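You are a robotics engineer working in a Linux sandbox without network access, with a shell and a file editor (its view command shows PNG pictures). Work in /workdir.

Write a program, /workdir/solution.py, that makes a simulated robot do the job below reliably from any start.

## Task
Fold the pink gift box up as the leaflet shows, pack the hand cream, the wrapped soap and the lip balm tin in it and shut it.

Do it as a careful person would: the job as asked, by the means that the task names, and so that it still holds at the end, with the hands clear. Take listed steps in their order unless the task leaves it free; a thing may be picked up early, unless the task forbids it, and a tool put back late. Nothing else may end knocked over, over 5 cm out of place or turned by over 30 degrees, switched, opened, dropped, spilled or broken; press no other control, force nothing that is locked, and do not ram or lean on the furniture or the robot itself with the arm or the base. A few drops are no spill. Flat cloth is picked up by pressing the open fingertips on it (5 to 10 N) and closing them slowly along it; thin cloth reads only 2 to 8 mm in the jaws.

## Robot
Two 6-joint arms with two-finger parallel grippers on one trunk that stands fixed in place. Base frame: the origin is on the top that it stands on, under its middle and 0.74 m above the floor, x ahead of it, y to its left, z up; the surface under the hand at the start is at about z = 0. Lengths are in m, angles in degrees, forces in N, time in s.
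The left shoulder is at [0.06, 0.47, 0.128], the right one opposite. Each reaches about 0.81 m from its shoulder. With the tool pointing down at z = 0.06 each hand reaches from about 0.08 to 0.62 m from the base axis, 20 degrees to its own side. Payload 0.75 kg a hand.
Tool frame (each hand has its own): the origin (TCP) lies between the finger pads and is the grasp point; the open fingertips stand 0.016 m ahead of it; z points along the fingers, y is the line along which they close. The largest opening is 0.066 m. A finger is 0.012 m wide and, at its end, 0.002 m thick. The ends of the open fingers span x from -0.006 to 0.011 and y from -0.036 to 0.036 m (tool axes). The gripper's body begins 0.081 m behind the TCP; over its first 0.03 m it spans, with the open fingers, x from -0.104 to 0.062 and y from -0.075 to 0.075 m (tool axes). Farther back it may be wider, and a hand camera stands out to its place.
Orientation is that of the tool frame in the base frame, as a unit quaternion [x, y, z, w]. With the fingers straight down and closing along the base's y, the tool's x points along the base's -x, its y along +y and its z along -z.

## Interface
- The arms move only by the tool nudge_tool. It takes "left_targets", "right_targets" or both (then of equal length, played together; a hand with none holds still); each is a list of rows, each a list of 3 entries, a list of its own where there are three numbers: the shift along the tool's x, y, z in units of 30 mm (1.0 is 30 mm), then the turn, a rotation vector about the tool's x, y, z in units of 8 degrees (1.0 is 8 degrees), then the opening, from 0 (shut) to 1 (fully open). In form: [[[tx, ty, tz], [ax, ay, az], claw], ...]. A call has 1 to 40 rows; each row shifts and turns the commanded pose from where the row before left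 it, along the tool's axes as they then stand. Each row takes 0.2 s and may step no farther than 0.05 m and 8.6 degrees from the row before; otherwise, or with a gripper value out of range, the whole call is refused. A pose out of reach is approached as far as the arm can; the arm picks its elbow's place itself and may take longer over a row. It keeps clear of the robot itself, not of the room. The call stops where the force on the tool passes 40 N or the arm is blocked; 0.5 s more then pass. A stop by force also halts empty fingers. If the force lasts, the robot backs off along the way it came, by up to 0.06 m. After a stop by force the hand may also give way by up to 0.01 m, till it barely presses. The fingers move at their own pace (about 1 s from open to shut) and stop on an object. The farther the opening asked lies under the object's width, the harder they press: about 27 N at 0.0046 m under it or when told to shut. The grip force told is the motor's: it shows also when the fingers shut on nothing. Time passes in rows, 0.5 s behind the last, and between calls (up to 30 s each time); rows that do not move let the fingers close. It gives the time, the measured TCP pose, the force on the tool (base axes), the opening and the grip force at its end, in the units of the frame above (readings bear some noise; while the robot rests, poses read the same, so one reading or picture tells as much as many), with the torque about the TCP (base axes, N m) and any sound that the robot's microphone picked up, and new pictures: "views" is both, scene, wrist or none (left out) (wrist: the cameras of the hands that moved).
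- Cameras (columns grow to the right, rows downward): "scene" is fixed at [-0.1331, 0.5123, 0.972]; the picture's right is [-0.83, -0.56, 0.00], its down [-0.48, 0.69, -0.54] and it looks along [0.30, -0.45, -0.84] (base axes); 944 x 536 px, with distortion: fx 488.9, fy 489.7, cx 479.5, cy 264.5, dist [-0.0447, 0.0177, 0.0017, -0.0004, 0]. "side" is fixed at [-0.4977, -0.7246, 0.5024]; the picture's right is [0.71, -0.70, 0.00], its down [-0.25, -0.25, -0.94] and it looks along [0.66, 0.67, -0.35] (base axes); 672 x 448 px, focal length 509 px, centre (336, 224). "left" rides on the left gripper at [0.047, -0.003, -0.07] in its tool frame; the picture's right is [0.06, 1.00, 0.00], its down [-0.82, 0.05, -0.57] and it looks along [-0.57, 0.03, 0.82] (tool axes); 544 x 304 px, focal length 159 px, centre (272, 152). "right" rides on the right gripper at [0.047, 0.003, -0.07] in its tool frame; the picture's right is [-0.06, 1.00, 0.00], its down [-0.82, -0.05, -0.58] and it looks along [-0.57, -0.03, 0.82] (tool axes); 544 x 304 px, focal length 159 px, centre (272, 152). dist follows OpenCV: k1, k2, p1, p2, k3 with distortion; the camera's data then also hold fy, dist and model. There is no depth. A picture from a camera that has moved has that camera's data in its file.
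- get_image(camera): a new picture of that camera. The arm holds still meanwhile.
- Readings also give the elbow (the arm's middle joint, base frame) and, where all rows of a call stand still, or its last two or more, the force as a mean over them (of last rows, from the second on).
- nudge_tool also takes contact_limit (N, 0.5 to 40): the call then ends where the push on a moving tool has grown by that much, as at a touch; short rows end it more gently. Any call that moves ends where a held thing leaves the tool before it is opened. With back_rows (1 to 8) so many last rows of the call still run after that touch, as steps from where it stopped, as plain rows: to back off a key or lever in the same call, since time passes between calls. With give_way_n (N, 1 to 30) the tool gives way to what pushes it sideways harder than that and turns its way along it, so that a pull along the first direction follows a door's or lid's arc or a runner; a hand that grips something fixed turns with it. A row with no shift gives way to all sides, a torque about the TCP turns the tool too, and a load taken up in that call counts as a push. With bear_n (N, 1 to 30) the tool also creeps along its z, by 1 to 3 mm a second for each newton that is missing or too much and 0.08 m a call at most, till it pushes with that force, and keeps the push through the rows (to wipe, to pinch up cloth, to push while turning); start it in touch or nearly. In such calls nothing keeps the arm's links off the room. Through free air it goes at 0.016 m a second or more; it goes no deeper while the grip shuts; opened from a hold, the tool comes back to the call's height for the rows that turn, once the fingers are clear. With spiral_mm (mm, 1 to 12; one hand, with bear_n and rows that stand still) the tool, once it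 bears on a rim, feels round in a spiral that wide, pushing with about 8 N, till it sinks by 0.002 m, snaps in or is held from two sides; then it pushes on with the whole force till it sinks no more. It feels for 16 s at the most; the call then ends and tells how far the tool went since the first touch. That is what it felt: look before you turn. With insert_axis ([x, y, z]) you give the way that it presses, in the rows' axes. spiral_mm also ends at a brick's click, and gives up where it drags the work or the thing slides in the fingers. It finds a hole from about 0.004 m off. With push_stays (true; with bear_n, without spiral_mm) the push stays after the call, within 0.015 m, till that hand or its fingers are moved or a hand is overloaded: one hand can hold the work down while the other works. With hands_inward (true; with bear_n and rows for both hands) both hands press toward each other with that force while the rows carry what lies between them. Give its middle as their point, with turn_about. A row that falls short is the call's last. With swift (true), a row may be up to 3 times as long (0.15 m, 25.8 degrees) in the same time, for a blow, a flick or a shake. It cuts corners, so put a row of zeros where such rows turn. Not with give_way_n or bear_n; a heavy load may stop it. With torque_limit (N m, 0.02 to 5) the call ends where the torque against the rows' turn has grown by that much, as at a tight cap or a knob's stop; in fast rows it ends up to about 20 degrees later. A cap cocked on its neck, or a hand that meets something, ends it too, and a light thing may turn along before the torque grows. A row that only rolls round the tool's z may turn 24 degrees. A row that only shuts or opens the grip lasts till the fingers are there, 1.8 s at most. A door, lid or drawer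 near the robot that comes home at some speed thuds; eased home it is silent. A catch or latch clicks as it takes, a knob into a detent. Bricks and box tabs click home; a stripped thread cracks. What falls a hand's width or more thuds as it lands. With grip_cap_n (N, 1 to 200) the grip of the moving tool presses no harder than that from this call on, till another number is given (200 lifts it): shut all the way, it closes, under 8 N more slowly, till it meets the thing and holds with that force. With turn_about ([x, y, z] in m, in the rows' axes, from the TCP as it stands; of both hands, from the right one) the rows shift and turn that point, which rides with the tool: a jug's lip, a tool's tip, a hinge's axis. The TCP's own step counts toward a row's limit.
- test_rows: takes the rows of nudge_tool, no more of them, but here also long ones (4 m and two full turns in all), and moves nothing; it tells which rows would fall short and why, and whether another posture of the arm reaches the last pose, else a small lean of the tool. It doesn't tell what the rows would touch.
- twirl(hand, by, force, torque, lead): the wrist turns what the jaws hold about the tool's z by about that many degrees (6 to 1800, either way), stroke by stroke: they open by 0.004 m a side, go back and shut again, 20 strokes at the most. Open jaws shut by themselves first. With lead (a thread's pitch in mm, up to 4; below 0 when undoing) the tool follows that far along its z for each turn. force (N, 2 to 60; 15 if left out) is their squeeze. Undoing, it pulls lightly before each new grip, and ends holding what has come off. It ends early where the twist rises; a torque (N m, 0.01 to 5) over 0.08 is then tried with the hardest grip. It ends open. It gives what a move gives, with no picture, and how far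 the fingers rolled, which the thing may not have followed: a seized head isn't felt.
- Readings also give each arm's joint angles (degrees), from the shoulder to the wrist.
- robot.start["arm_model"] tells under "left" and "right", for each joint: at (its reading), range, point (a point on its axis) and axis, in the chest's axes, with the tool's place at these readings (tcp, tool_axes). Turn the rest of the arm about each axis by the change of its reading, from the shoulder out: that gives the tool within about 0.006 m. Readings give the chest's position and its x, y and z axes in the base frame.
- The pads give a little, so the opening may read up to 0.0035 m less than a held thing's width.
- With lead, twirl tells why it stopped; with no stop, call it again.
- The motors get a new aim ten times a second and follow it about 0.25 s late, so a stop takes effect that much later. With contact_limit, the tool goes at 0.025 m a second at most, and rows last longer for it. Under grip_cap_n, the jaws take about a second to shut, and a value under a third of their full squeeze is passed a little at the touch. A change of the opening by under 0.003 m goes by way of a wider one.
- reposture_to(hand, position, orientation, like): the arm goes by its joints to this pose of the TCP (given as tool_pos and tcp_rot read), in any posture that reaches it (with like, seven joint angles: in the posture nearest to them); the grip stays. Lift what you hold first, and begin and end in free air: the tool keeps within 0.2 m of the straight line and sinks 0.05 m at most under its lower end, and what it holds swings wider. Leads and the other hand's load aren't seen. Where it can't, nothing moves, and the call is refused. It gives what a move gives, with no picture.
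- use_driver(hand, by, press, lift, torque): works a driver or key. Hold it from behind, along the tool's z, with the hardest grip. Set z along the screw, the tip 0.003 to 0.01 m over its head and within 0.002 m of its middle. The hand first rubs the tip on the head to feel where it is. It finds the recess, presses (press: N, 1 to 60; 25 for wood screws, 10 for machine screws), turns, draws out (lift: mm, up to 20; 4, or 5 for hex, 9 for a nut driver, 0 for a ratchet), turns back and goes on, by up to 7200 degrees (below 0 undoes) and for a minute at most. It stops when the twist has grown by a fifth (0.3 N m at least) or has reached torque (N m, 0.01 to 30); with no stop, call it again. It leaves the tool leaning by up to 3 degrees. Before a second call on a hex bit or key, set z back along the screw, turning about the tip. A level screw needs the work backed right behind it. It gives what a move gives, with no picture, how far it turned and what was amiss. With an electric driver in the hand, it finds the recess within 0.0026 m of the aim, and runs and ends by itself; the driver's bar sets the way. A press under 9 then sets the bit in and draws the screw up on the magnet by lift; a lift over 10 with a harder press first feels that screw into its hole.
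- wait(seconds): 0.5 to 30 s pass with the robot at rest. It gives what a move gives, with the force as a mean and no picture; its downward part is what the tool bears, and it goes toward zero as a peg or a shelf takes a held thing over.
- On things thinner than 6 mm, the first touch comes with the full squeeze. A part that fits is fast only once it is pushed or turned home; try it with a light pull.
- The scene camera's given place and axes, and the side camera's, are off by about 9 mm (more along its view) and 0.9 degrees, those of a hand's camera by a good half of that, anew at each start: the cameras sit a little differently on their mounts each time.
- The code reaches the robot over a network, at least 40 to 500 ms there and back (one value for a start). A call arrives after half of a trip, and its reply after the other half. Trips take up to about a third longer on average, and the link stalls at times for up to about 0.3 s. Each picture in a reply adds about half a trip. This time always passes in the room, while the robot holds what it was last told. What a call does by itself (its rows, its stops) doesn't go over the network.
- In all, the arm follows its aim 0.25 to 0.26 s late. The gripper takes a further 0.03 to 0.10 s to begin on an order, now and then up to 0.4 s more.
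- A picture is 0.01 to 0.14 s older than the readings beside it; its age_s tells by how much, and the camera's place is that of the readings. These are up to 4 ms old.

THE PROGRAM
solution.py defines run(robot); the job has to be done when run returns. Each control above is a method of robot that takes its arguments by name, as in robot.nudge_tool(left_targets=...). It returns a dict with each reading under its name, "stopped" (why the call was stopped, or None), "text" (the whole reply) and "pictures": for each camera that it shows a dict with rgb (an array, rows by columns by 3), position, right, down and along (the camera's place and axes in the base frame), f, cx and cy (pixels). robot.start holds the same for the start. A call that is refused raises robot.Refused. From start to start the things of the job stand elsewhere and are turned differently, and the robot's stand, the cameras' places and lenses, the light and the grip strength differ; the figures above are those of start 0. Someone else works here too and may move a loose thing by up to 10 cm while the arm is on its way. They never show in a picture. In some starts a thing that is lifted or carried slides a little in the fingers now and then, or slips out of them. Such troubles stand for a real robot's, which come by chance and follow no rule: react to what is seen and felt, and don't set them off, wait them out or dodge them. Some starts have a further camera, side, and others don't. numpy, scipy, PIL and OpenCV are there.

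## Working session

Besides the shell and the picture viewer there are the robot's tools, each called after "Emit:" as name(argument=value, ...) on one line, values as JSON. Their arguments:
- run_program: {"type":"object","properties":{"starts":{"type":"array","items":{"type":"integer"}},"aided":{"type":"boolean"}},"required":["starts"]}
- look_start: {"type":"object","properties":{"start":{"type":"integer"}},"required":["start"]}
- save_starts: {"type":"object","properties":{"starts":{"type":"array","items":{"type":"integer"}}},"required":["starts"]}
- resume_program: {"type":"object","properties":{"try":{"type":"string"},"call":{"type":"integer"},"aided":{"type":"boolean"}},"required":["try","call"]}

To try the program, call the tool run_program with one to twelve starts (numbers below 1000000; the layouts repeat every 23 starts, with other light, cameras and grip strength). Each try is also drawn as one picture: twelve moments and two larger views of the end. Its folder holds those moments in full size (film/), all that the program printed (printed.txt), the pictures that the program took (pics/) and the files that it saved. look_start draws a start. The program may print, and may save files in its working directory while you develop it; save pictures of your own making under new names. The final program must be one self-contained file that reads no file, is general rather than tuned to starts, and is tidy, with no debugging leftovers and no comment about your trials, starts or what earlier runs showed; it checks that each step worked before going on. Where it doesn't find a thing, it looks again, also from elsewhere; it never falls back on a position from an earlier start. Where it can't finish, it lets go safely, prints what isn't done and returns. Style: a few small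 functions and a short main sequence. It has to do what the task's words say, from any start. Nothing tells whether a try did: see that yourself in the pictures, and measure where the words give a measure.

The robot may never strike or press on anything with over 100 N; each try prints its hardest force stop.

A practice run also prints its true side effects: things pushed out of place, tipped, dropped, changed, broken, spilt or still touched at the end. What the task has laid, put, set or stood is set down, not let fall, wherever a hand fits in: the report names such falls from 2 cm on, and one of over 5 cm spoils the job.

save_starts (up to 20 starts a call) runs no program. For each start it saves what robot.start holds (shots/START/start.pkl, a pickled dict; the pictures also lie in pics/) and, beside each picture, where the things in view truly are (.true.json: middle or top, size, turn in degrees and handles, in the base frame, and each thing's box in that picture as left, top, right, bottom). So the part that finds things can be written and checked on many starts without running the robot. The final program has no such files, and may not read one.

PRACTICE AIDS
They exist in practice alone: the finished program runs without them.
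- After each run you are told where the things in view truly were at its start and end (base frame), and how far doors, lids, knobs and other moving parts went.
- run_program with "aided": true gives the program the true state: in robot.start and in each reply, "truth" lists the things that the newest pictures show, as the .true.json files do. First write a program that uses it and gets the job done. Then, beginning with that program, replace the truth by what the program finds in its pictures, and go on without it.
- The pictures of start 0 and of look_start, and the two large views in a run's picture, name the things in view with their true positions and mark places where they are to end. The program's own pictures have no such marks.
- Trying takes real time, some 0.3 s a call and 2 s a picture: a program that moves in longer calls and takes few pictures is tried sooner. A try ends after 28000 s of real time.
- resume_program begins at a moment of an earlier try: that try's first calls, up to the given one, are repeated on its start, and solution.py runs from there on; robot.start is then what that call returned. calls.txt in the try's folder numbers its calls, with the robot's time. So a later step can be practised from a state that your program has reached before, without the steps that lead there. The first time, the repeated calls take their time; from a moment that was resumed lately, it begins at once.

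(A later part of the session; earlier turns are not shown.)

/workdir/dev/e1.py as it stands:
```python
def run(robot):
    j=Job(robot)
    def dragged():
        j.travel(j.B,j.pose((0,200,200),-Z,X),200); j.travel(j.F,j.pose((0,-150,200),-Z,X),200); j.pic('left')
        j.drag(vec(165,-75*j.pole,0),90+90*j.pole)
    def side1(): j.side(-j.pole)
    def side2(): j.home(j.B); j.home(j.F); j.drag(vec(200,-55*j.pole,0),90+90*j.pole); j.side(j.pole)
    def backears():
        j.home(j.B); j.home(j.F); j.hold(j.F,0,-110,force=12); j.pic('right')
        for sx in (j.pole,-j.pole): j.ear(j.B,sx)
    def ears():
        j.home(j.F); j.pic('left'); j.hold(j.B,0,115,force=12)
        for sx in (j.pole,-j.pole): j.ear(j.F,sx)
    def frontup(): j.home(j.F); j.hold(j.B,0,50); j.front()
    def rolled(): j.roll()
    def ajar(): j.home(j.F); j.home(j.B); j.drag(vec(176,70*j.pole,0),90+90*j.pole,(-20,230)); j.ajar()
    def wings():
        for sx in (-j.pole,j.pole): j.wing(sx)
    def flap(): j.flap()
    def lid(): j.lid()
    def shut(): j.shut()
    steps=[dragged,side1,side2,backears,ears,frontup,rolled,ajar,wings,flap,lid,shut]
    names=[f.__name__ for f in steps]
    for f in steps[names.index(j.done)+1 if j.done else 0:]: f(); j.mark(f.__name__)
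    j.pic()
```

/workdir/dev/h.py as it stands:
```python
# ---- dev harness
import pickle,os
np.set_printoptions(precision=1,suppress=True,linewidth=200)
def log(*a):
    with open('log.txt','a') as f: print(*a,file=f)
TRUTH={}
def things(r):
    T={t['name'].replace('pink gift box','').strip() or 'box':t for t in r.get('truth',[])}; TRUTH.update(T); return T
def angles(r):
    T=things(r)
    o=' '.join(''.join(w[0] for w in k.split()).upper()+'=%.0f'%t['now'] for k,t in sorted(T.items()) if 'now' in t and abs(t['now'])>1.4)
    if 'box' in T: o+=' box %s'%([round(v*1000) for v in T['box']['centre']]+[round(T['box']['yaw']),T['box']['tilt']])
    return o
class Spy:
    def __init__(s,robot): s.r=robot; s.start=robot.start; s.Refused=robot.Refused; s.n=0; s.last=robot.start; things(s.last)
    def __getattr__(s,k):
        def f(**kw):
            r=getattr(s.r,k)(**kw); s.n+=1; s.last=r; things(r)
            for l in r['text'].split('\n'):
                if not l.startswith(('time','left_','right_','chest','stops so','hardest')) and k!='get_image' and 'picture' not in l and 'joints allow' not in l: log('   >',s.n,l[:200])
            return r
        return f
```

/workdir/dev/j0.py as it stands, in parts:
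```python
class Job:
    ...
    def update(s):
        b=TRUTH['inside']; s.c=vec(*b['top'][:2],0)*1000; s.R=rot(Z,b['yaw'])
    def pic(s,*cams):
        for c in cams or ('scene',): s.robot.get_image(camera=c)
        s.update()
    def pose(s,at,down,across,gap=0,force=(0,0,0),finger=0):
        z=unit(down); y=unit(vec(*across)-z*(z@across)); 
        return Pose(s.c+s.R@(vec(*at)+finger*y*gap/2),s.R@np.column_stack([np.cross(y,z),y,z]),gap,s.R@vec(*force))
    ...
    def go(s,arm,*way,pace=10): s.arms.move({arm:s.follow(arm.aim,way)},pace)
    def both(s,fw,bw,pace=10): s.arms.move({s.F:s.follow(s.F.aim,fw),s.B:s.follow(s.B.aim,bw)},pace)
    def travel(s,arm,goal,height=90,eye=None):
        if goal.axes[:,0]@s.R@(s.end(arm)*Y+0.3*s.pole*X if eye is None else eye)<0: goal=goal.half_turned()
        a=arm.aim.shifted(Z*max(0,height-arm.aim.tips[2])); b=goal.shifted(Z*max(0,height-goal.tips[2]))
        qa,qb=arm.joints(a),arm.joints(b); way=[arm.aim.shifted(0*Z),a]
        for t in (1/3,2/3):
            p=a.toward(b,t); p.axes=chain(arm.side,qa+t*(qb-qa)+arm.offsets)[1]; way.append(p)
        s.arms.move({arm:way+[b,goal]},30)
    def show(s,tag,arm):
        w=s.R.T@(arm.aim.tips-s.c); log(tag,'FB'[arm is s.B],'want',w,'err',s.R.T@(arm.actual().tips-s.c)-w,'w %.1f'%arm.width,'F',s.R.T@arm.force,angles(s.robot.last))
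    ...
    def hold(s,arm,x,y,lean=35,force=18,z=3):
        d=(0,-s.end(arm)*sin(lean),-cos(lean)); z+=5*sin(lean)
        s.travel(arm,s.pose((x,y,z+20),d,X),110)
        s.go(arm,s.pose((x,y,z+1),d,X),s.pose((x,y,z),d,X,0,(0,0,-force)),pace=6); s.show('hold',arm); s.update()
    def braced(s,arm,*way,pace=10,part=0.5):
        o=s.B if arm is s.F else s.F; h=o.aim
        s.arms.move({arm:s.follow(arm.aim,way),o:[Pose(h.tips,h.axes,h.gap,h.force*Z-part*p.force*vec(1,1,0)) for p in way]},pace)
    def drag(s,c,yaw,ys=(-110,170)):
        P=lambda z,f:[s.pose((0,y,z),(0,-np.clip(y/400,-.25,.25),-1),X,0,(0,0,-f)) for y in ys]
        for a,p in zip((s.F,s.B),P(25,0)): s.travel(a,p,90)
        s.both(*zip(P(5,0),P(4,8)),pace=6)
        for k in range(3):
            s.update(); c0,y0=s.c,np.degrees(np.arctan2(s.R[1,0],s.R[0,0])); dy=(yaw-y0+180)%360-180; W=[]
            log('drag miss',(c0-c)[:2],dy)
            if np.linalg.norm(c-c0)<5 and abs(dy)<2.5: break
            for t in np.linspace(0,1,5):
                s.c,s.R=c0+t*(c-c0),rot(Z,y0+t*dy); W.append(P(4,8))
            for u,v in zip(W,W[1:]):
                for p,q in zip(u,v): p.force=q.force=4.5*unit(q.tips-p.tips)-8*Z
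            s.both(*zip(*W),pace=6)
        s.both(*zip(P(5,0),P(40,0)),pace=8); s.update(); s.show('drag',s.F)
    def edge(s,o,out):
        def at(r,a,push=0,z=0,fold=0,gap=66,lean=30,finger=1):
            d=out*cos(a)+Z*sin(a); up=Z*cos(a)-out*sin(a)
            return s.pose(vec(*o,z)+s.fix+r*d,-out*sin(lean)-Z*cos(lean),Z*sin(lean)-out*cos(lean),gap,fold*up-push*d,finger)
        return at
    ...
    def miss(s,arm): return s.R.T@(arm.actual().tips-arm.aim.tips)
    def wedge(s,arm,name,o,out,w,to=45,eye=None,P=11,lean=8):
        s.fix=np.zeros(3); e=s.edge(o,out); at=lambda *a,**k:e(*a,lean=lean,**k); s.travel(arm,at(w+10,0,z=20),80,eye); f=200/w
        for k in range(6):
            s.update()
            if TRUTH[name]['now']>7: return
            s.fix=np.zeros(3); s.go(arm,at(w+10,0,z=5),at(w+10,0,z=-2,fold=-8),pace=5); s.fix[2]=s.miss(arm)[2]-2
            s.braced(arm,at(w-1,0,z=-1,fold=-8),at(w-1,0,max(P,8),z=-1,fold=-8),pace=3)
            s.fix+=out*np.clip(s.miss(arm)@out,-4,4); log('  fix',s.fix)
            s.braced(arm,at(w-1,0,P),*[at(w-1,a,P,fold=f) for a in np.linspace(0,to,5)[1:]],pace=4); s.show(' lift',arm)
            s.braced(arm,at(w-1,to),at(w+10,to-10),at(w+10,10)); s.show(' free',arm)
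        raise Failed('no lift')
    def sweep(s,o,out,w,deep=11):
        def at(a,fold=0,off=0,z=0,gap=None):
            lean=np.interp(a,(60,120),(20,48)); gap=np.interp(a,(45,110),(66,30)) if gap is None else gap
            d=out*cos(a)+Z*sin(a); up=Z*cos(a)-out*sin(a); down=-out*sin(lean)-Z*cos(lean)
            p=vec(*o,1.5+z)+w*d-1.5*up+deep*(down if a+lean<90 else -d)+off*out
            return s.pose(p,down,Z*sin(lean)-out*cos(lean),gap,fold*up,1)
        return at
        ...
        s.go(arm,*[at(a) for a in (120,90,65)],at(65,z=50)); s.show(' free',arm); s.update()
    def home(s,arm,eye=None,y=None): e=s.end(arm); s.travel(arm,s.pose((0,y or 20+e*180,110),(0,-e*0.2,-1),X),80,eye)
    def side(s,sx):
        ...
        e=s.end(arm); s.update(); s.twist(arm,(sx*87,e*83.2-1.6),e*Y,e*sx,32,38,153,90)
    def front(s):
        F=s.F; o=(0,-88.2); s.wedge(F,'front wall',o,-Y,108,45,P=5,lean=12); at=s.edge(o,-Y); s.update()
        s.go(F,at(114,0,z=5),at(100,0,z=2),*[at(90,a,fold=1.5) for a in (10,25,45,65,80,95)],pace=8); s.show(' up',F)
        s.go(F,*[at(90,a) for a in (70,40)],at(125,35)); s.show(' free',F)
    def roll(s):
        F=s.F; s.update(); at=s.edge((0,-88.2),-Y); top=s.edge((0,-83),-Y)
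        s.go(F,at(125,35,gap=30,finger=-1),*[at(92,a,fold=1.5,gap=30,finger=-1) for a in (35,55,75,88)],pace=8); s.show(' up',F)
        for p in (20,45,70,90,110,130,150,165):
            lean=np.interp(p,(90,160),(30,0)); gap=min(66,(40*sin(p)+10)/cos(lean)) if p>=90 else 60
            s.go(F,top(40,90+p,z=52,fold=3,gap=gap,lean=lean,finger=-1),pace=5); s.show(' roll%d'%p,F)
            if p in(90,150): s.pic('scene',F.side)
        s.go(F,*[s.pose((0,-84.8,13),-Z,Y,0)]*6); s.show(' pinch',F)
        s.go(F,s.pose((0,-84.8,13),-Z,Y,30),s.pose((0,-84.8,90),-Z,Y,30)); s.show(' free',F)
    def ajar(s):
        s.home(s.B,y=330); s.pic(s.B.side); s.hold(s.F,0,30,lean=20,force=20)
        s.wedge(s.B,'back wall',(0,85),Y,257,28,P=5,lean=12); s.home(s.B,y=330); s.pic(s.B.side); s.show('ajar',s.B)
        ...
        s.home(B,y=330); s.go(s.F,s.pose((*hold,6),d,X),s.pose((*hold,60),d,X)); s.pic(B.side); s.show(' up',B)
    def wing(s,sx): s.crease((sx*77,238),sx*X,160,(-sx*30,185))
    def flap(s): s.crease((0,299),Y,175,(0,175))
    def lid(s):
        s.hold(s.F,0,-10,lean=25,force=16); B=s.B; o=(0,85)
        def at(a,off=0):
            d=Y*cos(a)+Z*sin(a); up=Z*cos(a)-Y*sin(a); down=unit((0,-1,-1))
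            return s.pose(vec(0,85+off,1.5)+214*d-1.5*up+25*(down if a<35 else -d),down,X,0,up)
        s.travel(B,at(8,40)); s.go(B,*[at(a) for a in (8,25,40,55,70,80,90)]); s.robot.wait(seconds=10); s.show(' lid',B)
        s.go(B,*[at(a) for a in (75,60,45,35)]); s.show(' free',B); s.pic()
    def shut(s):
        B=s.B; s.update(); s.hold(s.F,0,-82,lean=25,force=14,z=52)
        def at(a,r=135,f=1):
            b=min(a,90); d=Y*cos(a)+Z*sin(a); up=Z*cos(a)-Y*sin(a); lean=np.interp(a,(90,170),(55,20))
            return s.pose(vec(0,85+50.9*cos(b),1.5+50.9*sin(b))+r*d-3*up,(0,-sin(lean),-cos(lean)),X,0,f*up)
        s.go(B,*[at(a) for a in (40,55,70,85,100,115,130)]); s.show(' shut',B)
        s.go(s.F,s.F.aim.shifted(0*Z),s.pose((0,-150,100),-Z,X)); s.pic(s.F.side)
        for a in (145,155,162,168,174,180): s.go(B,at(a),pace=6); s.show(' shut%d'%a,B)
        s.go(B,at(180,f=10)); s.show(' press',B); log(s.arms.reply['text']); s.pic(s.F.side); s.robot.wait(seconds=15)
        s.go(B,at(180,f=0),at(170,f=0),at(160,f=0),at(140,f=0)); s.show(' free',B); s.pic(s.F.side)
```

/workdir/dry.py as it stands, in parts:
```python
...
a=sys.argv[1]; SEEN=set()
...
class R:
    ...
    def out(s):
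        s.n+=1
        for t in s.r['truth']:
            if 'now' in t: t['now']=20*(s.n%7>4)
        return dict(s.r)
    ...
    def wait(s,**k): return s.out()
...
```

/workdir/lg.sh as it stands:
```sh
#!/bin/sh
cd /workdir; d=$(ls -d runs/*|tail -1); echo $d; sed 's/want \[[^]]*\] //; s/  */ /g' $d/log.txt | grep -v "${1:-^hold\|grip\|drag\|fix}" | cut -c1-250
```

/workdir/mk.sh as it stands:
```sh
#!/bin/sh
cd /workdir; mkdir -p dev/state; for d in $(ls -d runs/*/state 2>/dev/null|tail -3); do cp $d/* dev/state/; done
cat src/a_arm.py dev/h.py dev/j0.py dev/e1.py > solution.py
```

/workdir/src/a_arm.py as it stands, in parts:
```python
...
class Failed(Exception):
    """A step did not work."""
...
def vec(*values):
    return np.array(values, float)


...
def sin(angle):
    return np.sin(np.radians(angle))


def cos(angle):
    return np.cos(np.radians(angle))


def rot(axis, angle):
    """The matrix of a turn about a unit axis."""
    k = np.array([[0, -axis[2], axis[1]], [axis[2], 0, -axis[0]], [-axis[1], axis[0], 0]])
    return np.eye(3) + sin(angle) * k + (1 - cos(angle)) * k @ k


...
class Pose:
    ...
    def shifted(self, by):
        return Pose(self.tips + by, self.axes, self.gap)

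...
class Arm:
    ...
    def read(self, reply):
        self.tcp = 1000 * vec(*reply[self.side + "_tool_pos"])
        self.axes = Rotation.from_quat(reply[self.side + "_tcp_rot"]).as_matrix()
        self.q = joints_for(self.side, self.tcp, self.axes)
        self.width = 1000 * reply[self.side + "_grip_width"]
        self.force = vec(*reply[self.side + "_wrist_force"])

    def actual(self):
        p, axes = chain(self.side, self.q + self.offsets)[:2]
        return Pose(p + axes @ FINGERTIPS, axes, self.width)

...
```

```bash
cd /workdir && for d in runs/0{09,10,11,13,14,15,18}*; do echo "== $d"; sed -n '/^def run/,$p' $d/solution.py | cut -c1-170 | head -14; (cat $d/log.txt 2>/dev/null || cat $d/printed.txt) | sed 's/want.*F \[/F [/; s/box.*//; s/qe.*\]//; s/  */ /g' | grep -v "^above\|^press" | cut -c1-50 | tr '\n' ';' | cut -c1-700; echo; done
```

```text
== runs/009_start5
def run(robot):
    L,R=Arm(robot,'left'),Arm(robot,'right'); F=true_frame(robot.start)
    L.reset([0.25,0.2,0.25],DOWN); R.reset([0.22,-0.15,0.22],DOWN)
    Rr=F.ax([0,-0.15,-1],[1,0,0]); 
    R.go([(F(0,100,150),Rr,1),(F(20,75,25),Rr)]); R.show('above',F)
    R.go([(F(20,75,-2),)],step=0.005); R.show('press',F)
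    L.pt=TIP+[0,0.033,0]
    for lean in (5,25,45,58):
        F=true_frame(R.r if lean==5 else L.r)
        Rl=F.ax([np.tan(np.radians(lean)),0,-1],[-1,0,0])
        L.go([(F(-140,-75,60),Rl,1),(F(-143,-70,20),Rl)],views='both' if lean==5 else None); L.show('above%d'%lean,F)
        L.go([(F(-143,-70,2),)],step=0.005); L.show('down',F)
        L.go([(F(-116,-70,1),)],step=0.005,views='wrist'); L.show('in',F)
        for k in range(1,7):
down l 16.0 F [ 1.1 -3.8 10.5] ;in l 17.9 F [-6.2 3.7 -1.2] ;up l 18.9 F [-5.1 -1.7 -3.2] BW=1 ;up l 19.8 F [-4.1 -1.6 -3.7] BW=2 LBE=2 RBE=2 ;up l 20.8 F [-4.7 -1.2 -2.3] BW=3 LBE=3 LS=1 RBE=3;up l 21.6 F [-6. -1.4 -2.6] BW=4 LBE=4 LS=2 RBE=4 ;up l 22.6 F [-7.7 1. -2.6] BW=6 LBE=5 LS=3 RBE=5 ;up l 23.5 F [-0.6 3.9 -1.1] LS=1 RBE=1 ;down l 26.7 F [-1.5 -0.6 10.9] LS=1 RBE=1 ;in l 28.7 F [-7.1 5. -0.7] LS=1 RBE=1 ;up l 29.7 F [-0.7 1.3 -0.6] RBE=1 ;up l 30.6 F [ 1.1 0.6 -2.2] RBE=1 ;up l 31.5 F [-0.7 -0. -2. ] RBE=1 ;up l 32.5 F [-2.1 3.9 -0.9] RBE=1 ;up l 33.4 F [-2.3 5. -1.4] RBE=1 ;up l 34.3 F [-1.3 4.5 -1. ] RBE=1 ;down l 37.5 F [-2. 0.6 6. ] RBE=1 ;in l 39.5 F [-3.5 6. 0.1] RBE=1 ;up l 4

== runs/010_start5
def run(robot):
    L,R=Arm(robot,'left'),Arm(robot,'right'); F=true_frame(robot.start)
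    L.reset([0.25,0.2,0.25],DOWN); R.reset([0.22,-0.15,0.22],DOWN)
    Rr=F.ax([0,-0.6,-1],[1,0,0]); 
    R.go([(F(0,100,150),Rr,1),(F(-5,45,25),Rr)]); R.show('above',F)
    R.go([(F(-5,45,-1),)],step=0.005); R.show('press',F)
    L.pt=TIP+[0,0.033,0]
    F=true_frame(R.r)
    lean=lambda a:F.ax([np.tan(np.radians(a)),0.1,-1],[-1,0,0])
    arc=lambda r,a:F(-81.5-r*np.cos(np.radians(a)),-65,1.5+r*np.sin(np.radians(a)))
    L.go([(F(-140,-75,100),lean(8),1),(F(-140,-65,20),)],views='both'); L.show('above',F)
    L.low=True
    L.go([(F(-140,-65,3),)],step=0.005); L.show('down',F)
    L.go([(F(-118,-65,3),)],step=0.005); L.show('in',F)
down l 16.4 F [-0.4 -3.1 12.7] ;in l 18.1 F [-9.6 5.2 10.9] ;up l 19.1 F [-3.1 -3.4 1. ] ;up l 19.9 F [-3.2 -3.9 0.1] ;up l 20.9 F [-4.1 -4.6 -1.1] LS=2 ;up l 21.8 F [-4.1 -5.3 -1.4] LS=5 ;up l 22.6 F [-3.8 -4. -3.2] LS=7 ;up l 23.6 F [-3. -5.7 -2.9] LS=11 ;up l 24.5 F [-2.6 -6.8 -2. ] LS=13 ;up l 25.4 F [-3.5 -5.3 -2.7] LS=16 ;fold45 l 27.6 F [-0.4 4.1 -0.9] ;free l 29.1 F [-0.6 1. 1.7] ; ;fold60 l 42.4 F [-1.8 4.3 -0.6] ;free l 44.1 F [ 1.1 -2.2 0.6] ; ;fold90 l 58.0 F [-1.6 4.2 -0.1] ;free l 60.3 F [ 1.4 -3.3 0.5] ; ;fold110 l 74.7 F [-1.5 4.2 -0.9] ;free l 77.5 F [-0.3 1. 2.2] ;LS=1 ;fold130 l 92.2 F [-1.8 5.2 -0.3] LS=1 ;free l 95.3 F [ 0.3 -0.2 1.5] LS=1 ;LS=1 ;fold150 l 110.4 F [-0.4 

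== runs/011_start5
def run(robot):
    L,R=Arm(robot,'left'),Arm(robot,'right'); F=true_frame(robot.start)
    L.reset([0.25,0.2,0.25],DOWN); R.reset([0.22,-0.15,0.22],DOWN)
    Rr=F.ax([0,-0.6,-1],[1,0,0]); 
    R.go([(F(0,100,150),Rr,1),(F(-5,45,25),Rr)]); R.show('above',F)
    R.go([(F(-5,45,-5),)],step=0.005); R.show('press',F)
    L.pt=TIP+[0,0.033,0]
    F=true_frame(R.r)
    lean=lambda a:F.ax([np.tan(np.radians(a)),0.1,-1],[-1,0,0])
    arc=lambda r,a:F(-81.5-r*np.cos(np.radians(a)),-60,1.5+r*np.sin(np.radians(a)))
    L.go([(F(-140,-75,100),lean(3),1),(F(-140,-60,20),)],views='both'); L.show('above',F)
    L.low=True
    L.go([(F(-140,-60,3),)],step=0.005); L.show('down',F)
    L.go([(F(-108,-60,2),)],step=0.005); L.show('in',F)
down l 16.8 F [-0.1 -3.5 11.9] ;in l 18.9 F [-12.4 6.2 11.4] ;up l 20.0 F [-8.5 -1.8 -2.8] LS=6 ;up l 21.1 F [-7.2 -2. -4.1] LS=14 ;up l 22.2 F [ 1.4 -0.1 -2. ] ;up l 23.3 F [ 0.4 0.4 -2.7] ;up l 24.4 F [ 0.2 -0.6 -3.1] ;up l 25.5 F [ 0.2 -1.1 -1.1] ;up l 26.7 F [ 2. -4.4 -0.6] ;

== runs/013_start5
def run(robot):
    L,R=Arm(robot,'left'),Arm(robot,'right'); F=true_frame(robot.start)
    L.reset([0.25,0.2,0.25],DOWN); R.reset([0.22,-0.15,0.22],DOWN)
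    Rr=F.ax([0,-0.8,-1],[1,0,0]); 
    R.go([(F(0,100,150),Rr,1),(F(-5,50,25),Rr)]); R.show('above',F)
    R.go([(F(-5,50,-6),)],step=0.005); R.show('press',F)
    L.pt=TIP+[0,0.033,0]
    F=true_frame(R.r)
    lean=lambda a,t=0,y=0:F.R@rv([0,0,1],y)@axes([np.tan(np.radians(a)),t,-1],[-1,0,0])
    arc=lambda r,a:F(-81.5-r*np.cos(np.radians(a)),-60,1.5+r*np.sin(np.radians(a)))
    now=lambda:things(L.r)['left side']['now']
    L.go([(F(-140,-75,100),lean(3),1)],views='both')
    V=[('wedge45',lambda a:lean(45),1),('wedge58',lambda a:lean(58),1),('follow',lambda a:lean(1-min(a,25)),1),('corner',lambda a:lean(3,0.15,-20),1),('corner2',lambda a:
    for name,ori,slow in V:
wedge45;down l 17.9 F [-5.3 1.8 11.9] ;in l 20.0 F [-14.8 7.2 11.2] ;up l 20.9 F [-11.2 3.1 -2.8] LS=8 ;up l 22.1 F [ 1.2 -0.3 -1.2] ;wedge58;!! left hand out of reach, approached as far as th;down l 24.7 F [-1.9 3.3 1.2] ;in l 27.0 F [-9.1 6. 10.9] ;up l 27.9 F [-0.2 0.5 -1.6] ;up l 29.0 F [ 0.1 -1.3 -2.7] ;follow;down l 32.8 F [-0.4 0.2 1.7] ;in l 34.9 F [-12. 5.6 9.9] ;up l 36.0 F [-1. 4.5 -0.4] ;up l 37.1 F [-1. 4.8 -0.5] ;corner;down l 39.9 F [0.5 0.2 1.1] ;in l 42.0 F [-10.4 3.2 8.2] ;up l 42.9 F [-0.6 0.5 -2.2] ;up l 44.0 F [ 0.2 0.6 -2.3] ;corner2;down l 47.5 F [-1.8 1.2 1.9] ;in l 49.6 F [-12.8 2.4 9.3] ;up l 50.5 F [-4.2 1.6 -1.6] LS=2 ;up l 51.6 F [-0.2 0.1 -1.2] ;fast;down l 54.4

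== runs/014_start5
def run(robot):
    L,R=Arm(robot,'left'),Arm(robot,'right'); F=true_frame(robot.start)
    L.reset([0.25,0.2,0.25],DOWN); R.reset([0.22,-0.15,0.22],DOWN)
    Rr=F.ax([0,-0.8,-1],[1,0,0]); 
    R.go([(F(0,100,150),Rr,1),(F(-5,40,25),Rr)]); R.show('above',F)
    R.go([(F(-5,40,-8),)],step=0.005); R.show('press',F)
    L.pt=TIP+[0,0.033,0]
    F=true_frame(R.r); Y=-45
    lean=lambda a,t=0,y=0:F.R@rv([0,0,1],y)@axes([np.tan(np.radians(a)),t,-1],[-1,0,0])
    arc=lambda r,a:F(-81.5-r*np.cos(np.radians(a)),Y,1.5+r*np.sin(np.radians(a)))
    now=lambda:things(L.r)['left side']['now']
    L.go([(F(-140,-75,100),lean(3),1)],views='both')
    V=[('hard',lambda a:lean(2),1),('hardfast',lambda a:lean(2),0),('follow',lambda a:lean(1-min(a,25)),1),('corner',lambda a:lean(3,0.15,-20),1)]
    for name,ori,slow in V:
hard;down l 17.5 F [-0. -0.5 10.2] ;in l 20.4 F [-16.3 4.4 11. ] LS=1 ;up l 21.5 F [ 0.2 5. -1.2] ;up l 22.4 F [ 0.2 -0.6 -2. ] ;hardfast;down l 25.2 F [ 0.6 -1.3 5.4] ;in l 28.2 F [-18.2 3.1 13.2] LS=1 ;up l 29.7 F [-0.4 -0.1 -1.8] ;follow;down l 32.3 F [-0.9 0.1 5.8] ;in l 35.2 F [-10.3 0.2 14.3] ;up l 36.4 F [-2. 4.4 1.8] ;up l 37.3 F [0.1 3.3 5.1] ;corner;down l 40.3 F [-0.8 -2. 9.2] ;in l 43.2 F [-19.5 3.5 13.1] ;up l 44.1 F [-0.1 3.6 -0.4] FW=1 ;up l 45.0 F [-0.3 -0.2 -1.9] FW=1 ;

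== runs/015_start5
def run(robot):
    L,R=Arm(robot,'left'),Arm(robot,'right'); F=true_frame(robot.start)
    L.reset([0.25,0.2,0.25],DOWN); R.reset([0.22,-0.15,0.22],DOWN)
    Rr=F.ax([0,-0.8,-1],[1,0,0]); 
    R.go([(F(0,100,150),Rr,1),(F(-5,40,25),Rr)]); R.show('above',F)
    R.go([(F(-5,40,-6),)],step=0.005); R.show('press',F)
    L.pt=TIP+[0,0.033,0]
    F=true_frame(R.r); Y=-45
    lean=lambda a,t=0,y=0:F.R@rv([0,0,1],y)@axes([np.tan(np.radians(a)),t,-1],[-1,0,0])
    arc=lambda r,a:F(-81.5-r*np.cos(np.radians(a)),Y,1.5+r*np.sin(np.radians(a)))
    now=lambda n='left side':things(L.r)[n]['now']
    L.go([(F(-140,-75,100),lean(3),1)],views='both')
    V=[('fast8',lambda a:lean(4),22),('fast5',lambda a:lean(4),14),('fastlean',lambda a:lean(14),18)]
    for name,ori,push in V:
fast8;down l 17.5 F [-0.9 -1. 13.3] ;in l 19.6 F [-10. 6.9 11. ] ;up l 21.1 F [ 0.2 0.6 -2.2] ;fast5;down l 23.8 F [ 0. -1.1 10.6] ;in l 25.5 F [-11.2 5.3 11.6] ;up l 27.0 F [ 0.5 0.8 -2.3] ;fastlean;down l 29.6 F [-2.1 -0.2 9.4] ;in l 31.5 F [-10.9 5.3 11.4] ;up l 33.0 F [ 0.6 0.2 -1.8] ;down l 38.6 F [0. 0.4 1.1] ;in l 40.3 F [ 2.5 -11.7 2.9] ;ear l 41.2 F [-1.7 0.5 -2.1] LFE=2 ;ear l 42.1 F [ 1.1 -5.6 -1.9] LFE=11 ;ear l 43.0 F [ 1. -5.7 -0.8] LFE=20 ;ear l 44.0 F [ 1.9 -9.7 2.2] LFE=30 ;ear l 44.9 F [ 4.2 -16.3 8.5] LFE=41 ;ear l 45.9 F [ 3.5 -10.7 12. ] LFE=65 ;ear l 46.8 F [ 1.5 -5.1 13.1] LFE=85 ;ear free l 47.9 F [-1.6 4.3 -0.1] LFE=41 ;LFE=41 ;

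== runs/018_start5
def run(robot):
    L,R=Arm(robot,'left'),Arm(robot,'right'); F=true_frame(robot.start)
    L.reset([0.25,0.2,0.25],DOWN); R.reset([0.22,-0.15,0.22],DOWN)
    Rr=F.ax([0,-0.8,-1],[1,0,0]); 
    R.go([(F(0,100,150),Rr,1),(F(-5,40,25),Rr)]); R.show('above',F)
    R.go([(F(-5,40,-6),)],step=0.005); R.show('press',F)
    L.pt=TIP+[0,0.033,0]
    F=true_frame(R.r); Y=-50
    lean=lambda a,t=0,y=0:F.R@rv([0,0,1],y)@axes([np.tan(np.radians(a)),t,-1],[-1,0,0])
    arc=lambda r,a:F(-81.5-r*np.cos(np.radians(a)),Y,1.5+r*np.sin(np.radians(a)))
    now=lambda n='left side':things(L.r)[n]['now']
    def sh(tag): log(tag,F.inv(L.tip()),'F',F.R.T@A(L.r['left_wrist_force']),'tilt',np.degrees(F.R.T@L.read()[1][:,2])[:2],'ang',now(),'edge z %.1f'%(51*np.sin(np.radians
    L.go([(F(-140,-75,100),lean(3),1)],views='both')
    for name,ori,push in [('p20',lambda a:lean(3),20),('p26',lambda a:lean(3),26),('p20f',lambda a:lean(2-a),20),('p20l',lambda a:lean(12),20)]:
p20;down [-135.4 -51.4 1.7] F [-0.5 1.2 6.3] tilt [ 3.;in [-127.9 -53.8 1.9] F [-10.6 6.5 5.5] tilt [2.1 ;low0.4 [-127. -54.5 2. ] F [-9.2 3.7 2.3] tilt [2.;low0.2 [-126. -55.4 2.1] F [-9.3 4.2 -2.1] tilt [ ;low0.0 [-125.7 -55.6 4.2] F [-9.1 2.4 -1.8] tilt [;a6 [-124.8 -56.4 7.2] F [-7.5 -0.2 -4. ] tilt [ 2.;a9 [-124.6 -55.6 10.6] F [-5.6 4.1 -2. ] tilt [ 2.;a12 [-110.9 -49.2 15.9] F [-1.1 3.3 -1.1] tilt [3.;p26;down [-136.8 -51.6 1.7] F [-0.4 -0.5 2.9] tilt [ 3;in [-126.7 -54.3 2. ] F [-12.5 6.6 4.5] tilt [1.7 ;low0.4 [-125.9 -55.1 2. ] F [-12.6 4.9 1.4] tilt [;low0.2 [-125.4 -55.7 2.2] F [-10.5 3.6 -1. ] tilt ;low0.0 [-124.5 -56.2 5.4] F [-10.7 2.7 -1.5] tilt ;a6 [-124.1 -57. 8. ] F [-8.1 
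```

```bash
cd /workdir && cat > dev/e6.py <<'E'
def run(robot):
    s=Job(robot); sx=-1; arm=s.B; name='left side'; o=(sx*81.5,62); out=sx*X; w=51
    s.home(s.B); s.pic(s.B.side); s.hold(s.F,30,45,force=24)
    e=s.edge(o,out); s.travel(arm,e(w+14,0,z=20,gap=0,lean=0),80)
    now=lambda:'%.1f(%.1f,%.1f)'%(TRUTH[name]['now'],abs((s.R.T@(arm.actual().tips-s.c))[0])-132.7,arm.actual().tips[2])
    for lean,P,dn in ((0,6,6),(0,11,6),(-6,11,6),(10,11,6),(20,11,6),(30,11,6),(5,14,12),(15,14,12)):
        at=lambda *a,**k:e(*a,lean=lean,gap=0,**k); s.update(); s.fix=np.zeros(3); r=[now()]
        s.go(arm,at(w+14,0,z=6),at(w+14,0,z=0,fold=-dn),pace=5); r.append(now())
        s.braced(arm,at(w+1,0,fold=-dn),at(w+1,0,P,fold=-dn),pace=3); r.append(now())
        s.robot.wait(seconds=3); r.append(now())
        s.braced(arm,at(w+1,0,P),pace=3); r.append(now())
        s.braced(arm,at(w+1,8,P,fold=2),pace=3); r.append(now())
        s.robot.wait(seconds=3); r.append(now())
        s.braced(arm,at(w+1,4),at(w+14,6)); log(lean,P,dn,*r)
E
cat src/a_arm.py dev/h.py dev/j0.py dev/e6.py > solution.py; ls dev/state | head -40 | tr '\n' ' '
```

```text
102.2.pkl 139.9.pkl 154.5.pkl 163.2.pkl 165.1.pkl 190.8.pkl 20.3.pkl 22.9.pkl 223.0.pkl 227.9.pkl 23.0.pkl 23.1.pkl 23.4.pkl 241.0.pkl 273.1.pkl 289.3.pkl 319.0.pkl 327.6.pkl 342.7.pkl 351.7.pkl 374.0.pkl 51.1.pkl 57.9.pkl 59.5.pkl 67.2.pkl 68.3.pkl 68.7.pkl 68.9.pkl 75.1.pkl 83.6.pkl 89.4.pkl 91.8.pkl 92.8.pkl 98.5.pkl backears.rep dragged.rep ears.rep frontup.rep lid.rep rolled.rep 
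```

Emit:
resume_program(try="043_start5", call=10, aided=true)

```text
start 5: the program ran to its end; ended at 160 s after 61 calls; force stops 0; side effects: gift is still touched; picture: runs/050_start5/film.png
truly, at the start (base frame, m): pink gift box middle [0.166, -0.078, 0.002], turned -175.0 degrees; hand cream middle [0.233, 0.257, 0.019], turned -99.0 degrees; pink gift box inside top [0.166, -0.079, 0.003], turned -175.0 degrees; wrapped soap middle [0.16, 0.268, 0.019], turned -99.0 degrees; lip balm tin middle [0.085, 0.28, 0.019], turned -99.0 degrees; pink gift box left front ear middle [0.264, 0.043, 0.002], turned to -0.0 degrees (shut 90.0, open 0.0); pink gift box left side middle [0.273, -0.069, 0.002], turned to -0.0 degrees (shut 90.0, open 0.0); gift box leaflet middle [0.501, 0.029, 0.133], turned -83.0 degrees; pink gift box front wall middle [0.157, 0.034, 0.002], turned to -0.0 degrees (shut 90.0, open 0.0); pink gift box wall top middle [0.155, 0.063, 0.002], turned to -0.0 degrees (shut 90.0, open 0.0); pink gift box inner wall middle [0.153, 0.091, 0.002], turned to -0.0 degrees (shut 90.0, open 0.0); pink gift box left back ear middle [0.282, -0.181, 0.002], turned to 0.0 degrees (shut 90.0, open 0.0); pink gift box back wall middle [0.175, -0.19, 0.002], turned to -0.0 degrees (shut 90.0, open 0.0); pink gift box right front ear middle [0.05, 0.026, 0.002], turned to -0.0 degrees (shut 90.0, open 0.0); pink gift box right side middle [0.059, -0.086, 0.002], turned to -0.0 degrees (shut 90.0, open 0.0); gift goods board middle [0.158, 0.268, 0.005], turned -99.0 degrees
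truly, at the end (base frame, m): pink gift box middle [0.167, -0.069, 0.001], turned -179.0 degrees; hand cream middle [0.233, 0.257, 0.019], turned -99.0 degrees; pink gift box inside top [0.167, -0.071, 0.003], turned -179.0 degrees; wrapped soap middle [0.16, 0.268, 0.019], turned -99.0 degrees; lip balm tin middle [0.085, 0.28, 0.019], turned -99.0 degrees; pink gift box left back ear middle [0.276, -0.18, 0.002], turned to 0.1 degrees (shut 90.0, open 0.0); pink gift box left side middle [0.275, -0.068, 0.002], turned to 1.1 degrees (shut 90.0, open 0.0); pink gift box back wall middle [0.169, -0.181, 0.002], turned to 0.1 degrees (shut 90.0, open 0.0); pink gift box right side middle [0.06, -0.07, 0.002], turned to 0.1 degrees (shut 90.0, open 0.0); pink gift box right back ear middle [0.062, -0.182, 0.002], turned to 0.2 degrees (shut 90.0, open 0.0); pink gift box front wall middle [0.166, 0.043, 0.002], turned to 0.1 degrees (shut 90.0, open 0.0); pink gift box right front ear middle [0.059, 0.042, 0.002], turned to 0.0 degrees (shut 90.0, open 0.0); pink gift box left lid wing middle [0.267, -0.291, 0.002], turned to 0.1 degrees (shut 90.0, open 0.0); pink gift box left front ear middle [0.273, 0.045, 0.002], turned to 0.0 degrees (shut 90.0, open 0.0); pink gift box lid middle [0.17, -0.288, 0.002], turned to -0.1 degrees (shut 90.0, open 0.0); pink gift box wall top middle [0.166, 0.072, 0.002], turned to 0.3 degrees (shut 90.0, open 0.0)
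truly, parts that move: pink gift box left front ear turns from 90 (shut) to 0 (open) degrees: -0 at the start, -0 to -0 on the way, 0 at the end; pink gift box left side turns from 90 (shut) to 0 (open) degrees: -0 at the start, -0 to 8.5 on the way, 1.1 at the end; pink gift box front wall turns from 90 (shut) to 0 (open) degrees: -0 at the start, -0 to 0.1 on the way, 0.1 at the end; pink gift box wall top turns from 90 (shut) to 0 (open) degrees: -0 at the start, -0 to 0.3 on the way, 0.3 at the end; pink gift box inner wall turns from 90 (shut) to 0 (open) degrees: -0 at the start, -0 to -0 on the way, -0 at the end; pink gift box left back ear turns from 90 (shut) to 0 (open) degrees: 0 at the start, 0 to 0.1 on the way, 0.1 at the end; pink gift box back wall turns from 90 (shut) to 0 (open) degrees: -0 at the start, -0 to 0.2 on the way, 0.1 at the end; pink gift box right front ear turns from 90 (shut) to 0 (open) degrees: -0 at the start, -0 to -0 on the way, 0 at the end
```

```bash
cd /workdir && ./lg.sh
```

```text
runs/050_start5
0 6 6 0.0(15.2,20.9) 0.0(15.4,2.1) 0.1(0.3,1.9) 0.1(0.3,1.9) 1.5(-0.1,3.3) 5.1(-0.1,6.7) 0.9(-0.1,6.7)
0 11 6 0.9(14.4,7.7) 0.9(14.8,2.1) 1.0(0.5,1.9) 0.9(0.5,1.9) 2.5(0.2,3.7) 6.6(-0.6,7.2) 8.0(-0.6,7.2)
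-6 11 6 0.8(15.5,7.7) 0.8(13.4,1.9) 0.8(0.5,2.0) 0.8(0.5,2.0) 1.8(0.6,3.2) 6.7(-0.2,7.3) 8.3(-0.2,7.3)
10 11 6 0.0(14.6,7.7) 0.0(14.2,2.4) 0.0(0.0,2.4) 0.0(0.0,2.4) 1.1(0.0,3.4) 5.9(-0.4,7.9) 0.9(-0.4,7.9)
20 11 6 0.9(15.2,7.3) 0.9(14.6,2.8) 0.8(0.3,2.9) 0.8(0.3,2.9) 2.9(0.2,5.0) 1.3(-12.0,8.8) 1.3(-12.0,8.8)
30 11 6 1.3(13.5,7.3) 1.3(14.6,3.4) 1.2(-0.7,3.2) 1.2(-0.7,3.2) 1.4(-0.8,3.3) 1.0(-10.6,10.1) 1.0(-10.6,10.1)
5 14 12 1.0(15.1,7.9) 1.0(13.1,2.0) 1.0(-0.0,2.1) 0.9(-0.0,2.1) 2.8(-0.2,4.0) 7.1(-0.6,7.8) 8.5(-0.6,7.8)
15 14 12 0.4(14.6,8.0) 0.4(13.3,2.6) 0.4(-0.7,2.4) 0.4(-0.7,2.4) 1.1(-13.5,7.9) 1.1(-16.0,8.4) 1.1(-16.0,8.4)
```

```bash
cd /workdir && cat > dev/e6.py <<'E'
def run(robot):
    s=Job(robot); sx=-1; arm=s.B; name='left side'; o=(sx*81.5,62); out=sx*X; w=51
    s.home(s.B); s.pic(s.B.side); s.hold(s.F,30,45,force=24)
    e=s.edge(o,out); s.travel(arm,e(w+14,0,z=20,gap=0,lean=0),80)
    now=lambda:'%.1f(%.1f,%.1f)'%(TRUTH[name]['now'],abs((s.R.T@(arm.actual().tips-s.c))[0])-132.7,arm.actual().tips[2])
    for lean,P,tilt,yaw in ((-12,11,0,0),(-18,11,0,0),(-5,11,6,0),(-5,11,-6,0),(-5,11,0,8),(-5,11,0,-8),(-5,8,0,0),(-5,16,0,0),(-5,11,6,6),(-5,11,6,-6),(-5,11,-6,6),(-5,11,-6,-6),(-5,11,0,0),(-5,11,15,0)):
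        def at(*a,**k):
            p=e(*a,lean=lean,gap=0,**k); p.axes=rot(Z,yaw)@rot(X,tilt)@p.axes; return p
        s.update(); s.fix=np.zeros(3); r=[]
        s.go(arm,at(w+10,0,z=6),at(w+10,0,z=0,fold=-6),pace=5)
        s.braced(arm,at(w+1,0,fold=-6),at(w+1,0,P,fold=-6),pace=3); r.append(now())
        s.braced(arm,at(w+1,0,P),at(w+1,9,P,fold=2),pace=3); r.append(now())
        s.robot.wait(seconds=2); r.append(now())
        s.braced(arm,at(w+1,4),at(w+14,6)); log(lean,P,tilt,yaw,*r)
E
cat src/a_arm.py dev/h.py dev/j0.py dev/e6.py > solution.py
```

```text
(no output)
```

Emit:
resume_program(try="043_start5", call=10, aided=true)

```text
start 5: the program ran to its end; ended at 174 s after 75 calls; force stops 0; side effects: gift is still touched; picture: runs/051_start5/film.png
truly, at the start (base frame, m): pink gift box middle [0.166, -0.078, 0.002], turned -175.0 degrees; hand cream middle [0.233, 0.257, 0.019], turned -99.0 degrees; pink gift box inside top [0.166, -0.079, 0.003], turned -175.0 degrees; wrapped soap middle [0.16, 0.268, 0.019], turned -99.0 degrees; lip balm tin middle [0.085, 0.28, 0.019], turned -99.0 degrees; pink gift box left front ear middle [0.264, 0.043, 0.002], turned to -0.0 degrees (shut 90.0, open 0.0); pink gift box left side middle [0.273, -0.069, 0.002], turned to -0.0 degrees (shut 90.0, open 0.0); gift box leaflet middle [0.501, 0.029, 0.133], turned -83.0 degrees; pink gift box front wall middle [0.157, 0.034, 0.002], turned to -0.0 degrees (shut 90.0, open 0.0); pink gift box wall top middle [0.155, 0.063, 0.002], turned to -0.0 degrees (shut 90.0, open 0.0); pink gift box inner wall middle [0.153, 0.091, 0.002], turned to -0.0 degrees (shut 90.0, open 0.0); pink gift box left back ear middle [0.282, -0.181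, 0.002], turned to 0.0 degrees (shut 90.0, open 0.0); pink gift box back wall middle [0.175, -0.19, 0.002], turned to -0.0 degrees (shut 90.0, open 0.0); pink gift box right front ear middle [0.05, 0.026, 0.002], turned to -0.0 degrees (shut 90.0, open 0.0); pink gift box right side middle [0.059, -0.086, 0.002], turned to -0.0 degrees (shut 90.0, open 0.0); gift goods board middle [0.158, 0.268, 0.005], turned -99.0 degrees
truly, at the end (base frame, m): pink gift box middle [0.166, -0.069, 0.002], turned -179.0 degrees; hand cream middle [0.233, 0.257, 0.019], turned -99.0 degrees; pink gift box inside top [0.166, -0.071, 0.003], turned -179.0 degrees; wrapped soap middle [0.16, 0.268, 0.019], turned -99.0 degrees; lip balm tin middle [0.085, 0.28, 0.019], turned -99.0 degrees; pink gift box left back ear middle [0.274, -0.18, 0.002], turned to 0.1 degrees (shut 90.0, open 0.0); pink gift box left side middle [0.273, -0.068, 0.002], turned to 0.0 degrees (shut 90.0, open 0.0); pink gift box back wall middle [0.167, -0.181, 0.002], turned to 0.1 degrees (shut 90.0, open 0.0); pink gift box right side middle [0.059, -0.07, 0.002], turned to 0.1 degrees (shut 90.0, open 0.0); pink gift box right back ear middle [0.06, -0.182, 0.002], turned to 0.2 degrees (shut 90.0, open 0.0); pink gift box front wall middle [0.165, 0.043, 0.002], turned to -0.0 degrees (shut 90.0, open 0.0); pink gift box left lid wing middle [0.265, -0.291, 0.002], turned to 0.1 degrees (shut 90.0, open 0.0); pink gift box right front ear middle [0.058, 0.043, 0.002], turned to 0.0 degrees (shut 90.0, open 0.0); pink gift box left front ear middle [0.272, 0.045, 0.002], turned to 0.0 degrees (shut 90.0, open 0.0); pink gift box lid middle [0.168, -0.288, 0.002], turned to -0.1 degrees (shut 90.0,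 open 0.0); pink gift box wall top middle [0.164, 0.072, 0.002], turned to 0.3 degrees (shut 90.0, open 0.0)
truly, parts that move: pink gift box left front ear turns from 90 (shut) to 0 (open) degrees: -0 at the start, -0 to -0 on the way, 0 at the end; pink gift box left side turns from 90 (shut) to 0 (open) degrees: -0 at the start, -0 to 10.3 on the way, 0 at the end; pink gift box front wall turns from 90 (shut) to 0 (open) degrees: -0 at the start, -0 to -0 on the way, -0 at the end; pink gift box wall top turns from 90 (shut) to 0 (open) degrees: -0 at the start, -0 to 0.3 on the way, 0.3 at the end; pink gift box inner wall turns from 90 (shut) to 0 (open) degrees: -0 at the start, -0 to -0 on the way, -0 at the end; pink gift box left back ear turns from 90 (shut) to 0 (open) degrees: 0 at the start, 0 to 0.1 on the way, 0.1 at the end; pink gift box back wall turns from 90 (shut) to 0 (open) degrees: -0 at the start, -0 to 0.1 on the way, 0.1 at the end; pink gift box right front ear turns from 90 (shut) to 0 (open) degrees: -0 at the start, -0 to -0 on the way, 0 at the end
```

```bash
cd /workdir && ./lg.sh
```

```text
runs/051_start5
-12 11 0 0 0.1(0.9,2.0) 6.5(0.5,7.6) 7.4(0.5,7.6)
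-18 11 0 0 0.1(1.3,2.1) 0.0(-12.2,5.8) 0.0(-12.2,5.8)
-5 11 6 0 0.0(0.7,2.7) 6.1(0.0,8.0) 7.1(0.0,8.0)
-5 11 -6 0 0.1(0.6,2.8) 6.6(-0.2,8.3) 7.7(-0.2,8.3)
-5 11 0 8 0.1(1.2,2.2) 6.9(0.6,8.1) 7.9(0.6,8.1)
-5 11 0 -8 0.7(1.5,2.0) 8.6(0.6,9.0) 9.6(0.6,9.0)
-5 8 0 0 0.5(0.5,2.2) 6.6(-0.2,7.7) 7.1(-0.2,7.7)
-5 16 0 0 0.2(1.4,2.0) 9.3(0.1,10.1) 10.3(0.1,10.1)
-5 11 6 6 0.1(0.7,2.6) 0.9(-12.9,8.1) 0.9(-12.9,8.1)
-5 11 6 -6 0.1(1.3,2.7) 7.0(0.5,8.8) 8.2(0.5,8.8)
-5 11 -6 6 0.2(0.8,2.7) 6.0(0.4,8.2) 6.9(0.4,8.2)
-5 11 -6 -6 0.4(0.4,2.5) 7.3(-0.3,8.6) 8.5(-0.3,8.6)
-5 11 0 0 0.1(0.4,2.1) 8.5(-0.6,9.7) 9.6(-0.6,9.7)
-5 11 15 0 0.3(0.3,3.7) 7.1(-0.2,9.7) 8.0(-0.2,9.7)
```

```bash
cd /workdir && cp dev/j0.py dev/j0_old.py && python - <<'E'
s=open('dev/j0.py').read()
def rep(a,b,new):
    global s
    i=s.index(a); j=s.index(b,i); s=s[:i]+new+s[j:]
rep("    def wedge(","    def home(",'''    def sweep(s,o,out,w):
        def at(a,fold=0,push=0,off=0,z=0,deep=None):
            lean=np.interp(a,(25,130),(-4,34)); d=out*cos(a)+Z*sin(a); up=Z*cos(a)-out*sin(a)
            face=-out*sin(lean+24)-Z*cos(lean+24); deep=np.interp(a,(20,55),(0,11)) if deep is None else deep
            p=vec(*o,1.5+z)+s.fix+w*d-1.5*up+deep*(face if a+lean<66 else -d)+(off+2)*out
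            return s.pose(p,-out*sin(lean)-Z*cos(lean),out,0,fold*up-push*d)
        return at
    def wedge(s,arm,name,o,out,w,to=30,P=12,eye=None):
        s.fix=np.zeros(3); at=s.sweep(o,out,w); s.travel(arm,at(0,off=8,z=20),80,eye); f=200/w
        for k in range(4):
            s.update(); s.fix=np.zeros(3); s.go(arm,at(0,off=8,z=5),at(0,-5,off=8,z=-2),pace=5); s.fix[2]=s.miss(arm)[2]-2
            s.braced(arm,at(0,-5,3,off=8),at(0,-5,3,off=-2),at(0,-5,P,off=-2),pace=3); s.show(' in',arm)
            s.fix+=out*np.clip(s.miss(arm)@out-2,-5,5); log('  fix',s.fix)
            s.braced(arm,at(0,0,P),*[at(a,f*min(1,a/15),P) for a in np.linspace(0,to,4)[1:]],pace=4); s.show(' lift',arm)
            if TRUTH[name]['now']>12: return
            s.braced(arm,at(to),at(to,off=25))
        raise Failed('no lift')
    def overfold(s,arm,o,out,w,to,P=12):
        at=s.sweep(o,out,w); f=200/w
        s.braced(arm,at(42,f,P/2),at(55,f),at(70,f),pace=6); s.fix=np.zeros(3); s.show(' mid',arm)
        s.go(arm,*[at(a,f) for a in (90,110,130)],at(to,1.5*f),pace=6); s.robot.wait(seconds=12); s.show(' over',arm)
        s.go(arm,*[at(a) for a in (120,90,70)],at(70,z=50)); s.show(' free',arm); s.update()
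''')
rep("    def front(","    def roll(",'''    def front(s):
        F=s.F; o=(0,-88.2); s.wedge(F,'front wall',o,-Y,108,30,P=7); at=s.sweep(o,-Y,108)
        s.braced(F,*[at(a,1.5,deep=d) for a,d in ((45,10),(65,18),(80,18),(95,18))],pace=8); s.show(' up',F)
        s.go(F,*[at(a,deep=18) for a in (70,40)],at(35,off=20)); s.fix=np.zeros(3); s.show(' free',F)
''')
rep("    def ajar(","        def at(a,off=0):\n            d=Y*cos",'''    def wing(s,sx):
        s.home(s.B,y=330); s.pic(s.B.side); s.hold(s.F,-sx*30,190,lean=28,force=24); o=(sx*77,225)
        s.wedge(s.B,'left lid wing' if sx<0 else 'right lid wing',o,sx*X,43,P=14); s.overfold(s.B,o,sx*X,43,160)
    def ajar(s):
        B=s.B; s.hold(s.F,0,10,lean=25,force=14); sx=-s.pole
        at=lambda a,gap,z=0:s.pose(vec(sx*75,85,z)+rot(X,a)@vec(0,160,27),-Z,X,gap)
        s.travel(B,at(0,40,40)); s.go(B,at(0,40),*[at(0,0)]*3,at(15,0),at(30,0),at(40,0)); s.robot.wait(seconds=4); s.show(' ajar',B)
        s.go(B,at(20,0),at(20,30),at(20,30),at(20,30,50)); s.show(' free',B)
    def flap(s):
        s.fix=np.zeros(3); o=(0,299); at=s.sweep(o,Y,43); B=s.B; d=(0,sin(28),-cos(28)); hold=(0,175)
        s.travel(B,s.pose((0,365,30),-Z,Y),130,X*s.pole); s.travel(s.F,s.pose((*hold,13),d,X),80); s.pic(B.side)
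        u=lambda y:s.pose((0,y,4),(0,-0.2,-1),Y)
        s.go(B,u(360),u(334)); s.show(' under',B)
        s.go(s.F,s.pose((*hold,6),d,X),s.pose((*hold,5),d,X,0,(0,0,-24)),pace=6); s.pic(B.side); s.show(' down',B)
        s.overfold(B,o,Y,43,175,P=0)
        s.home(B,y=330); s.home(s.F,y=-10); s.pic(B.side); s.show(' up',B)
    def lid(s):
        s.hold(s.F,0,-10,lean=25,force=16); B=s.B; o=(0,85)
''')
s=s.replace("        for k in range(3):\n            s.update(); c0,y0","        for k in range(3):\n            s.update()\n            if k: s.both(*zip([a.aim.shifted(8*Z) for a in (s.F,s.B)],P(12,0),P(5,0),P(4,8)),pace=6)\n            s.update(); c0,y0")
open('dev/j0.py','w').write(s)
s=open('dev/e1.py').read()
rep("    def ajar()","    def flap",'''    def moved(): j.home(j.F); j.home(j.B); j.drag(vec(176,70*j.pole,0),90+90*j.pole,(-20,230))
    def wings():
        for sx in (j.pole,-j.pole): j.wing(sx)
    def ajar(): j.ajar()
''')
s=s.replace("rolled,ajar,wings,flap","rolled,moved,wings,ajar,flap")
open('dev/e1.py','w').write(s)
E
sed -i "s/t\['now'\]=20\*(s.n%7>4)/t['now']=20/" dry.py; ./mk.sh; python dry.py dragged
```

```text
NEAR {'hands': 16} run:430>side1:411>side:348>wedge:330>travel:288
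NEAR {'hands': 14} run:430>side1:411>side:348>wedge:332
NEAR {'hands': 4, 'leaflet': -1} run:430>side1:411>side:348>wedge:333>braced:298
NEAR {'hands': 3} run:430>side1:411>side:348>wedge:335>braced:298
NEAR {'hands': 6} run:430>side1:411>side:348>overfold:341>braced:298
NEAR {'hands': 15} run:430>side1:411>side:348>overfold:342
NEAR {'hands': 6} run:430>wings:423>wing:374>hold:294>travel:288
NEAR {'hands': 10} run:430>wings:423>wing:375>wedge:330>travel:288
NEAR {'hands': 5} run:430>wings:423>wing:375>wedge:332
NEAR {'hands': 4} run:430>wings:423>wing:375>wedge:333>braced:298
NEAR {'hands': 4} run:430>wings:423>wing:375>wedge:335>braced:298
NEAR {'hands': 11} run:430>wings:423>wing:375>overfold:341>braced:298
NEAR {'hands': 18} run:430>wings:423>wing:375>overfold:342
NEAR {'hands': 6} run:430>ajar:424>ajar:377>hold:294>travel:288
NEAR {'hands': 4} run:430>shut:427>shut:403
NEAR {'hands': 2} run:430>shut:427>shut:404
NEAR {'hands': 1} run:430>shut:427>shut:405
dry ok 168 calls 421 s
```

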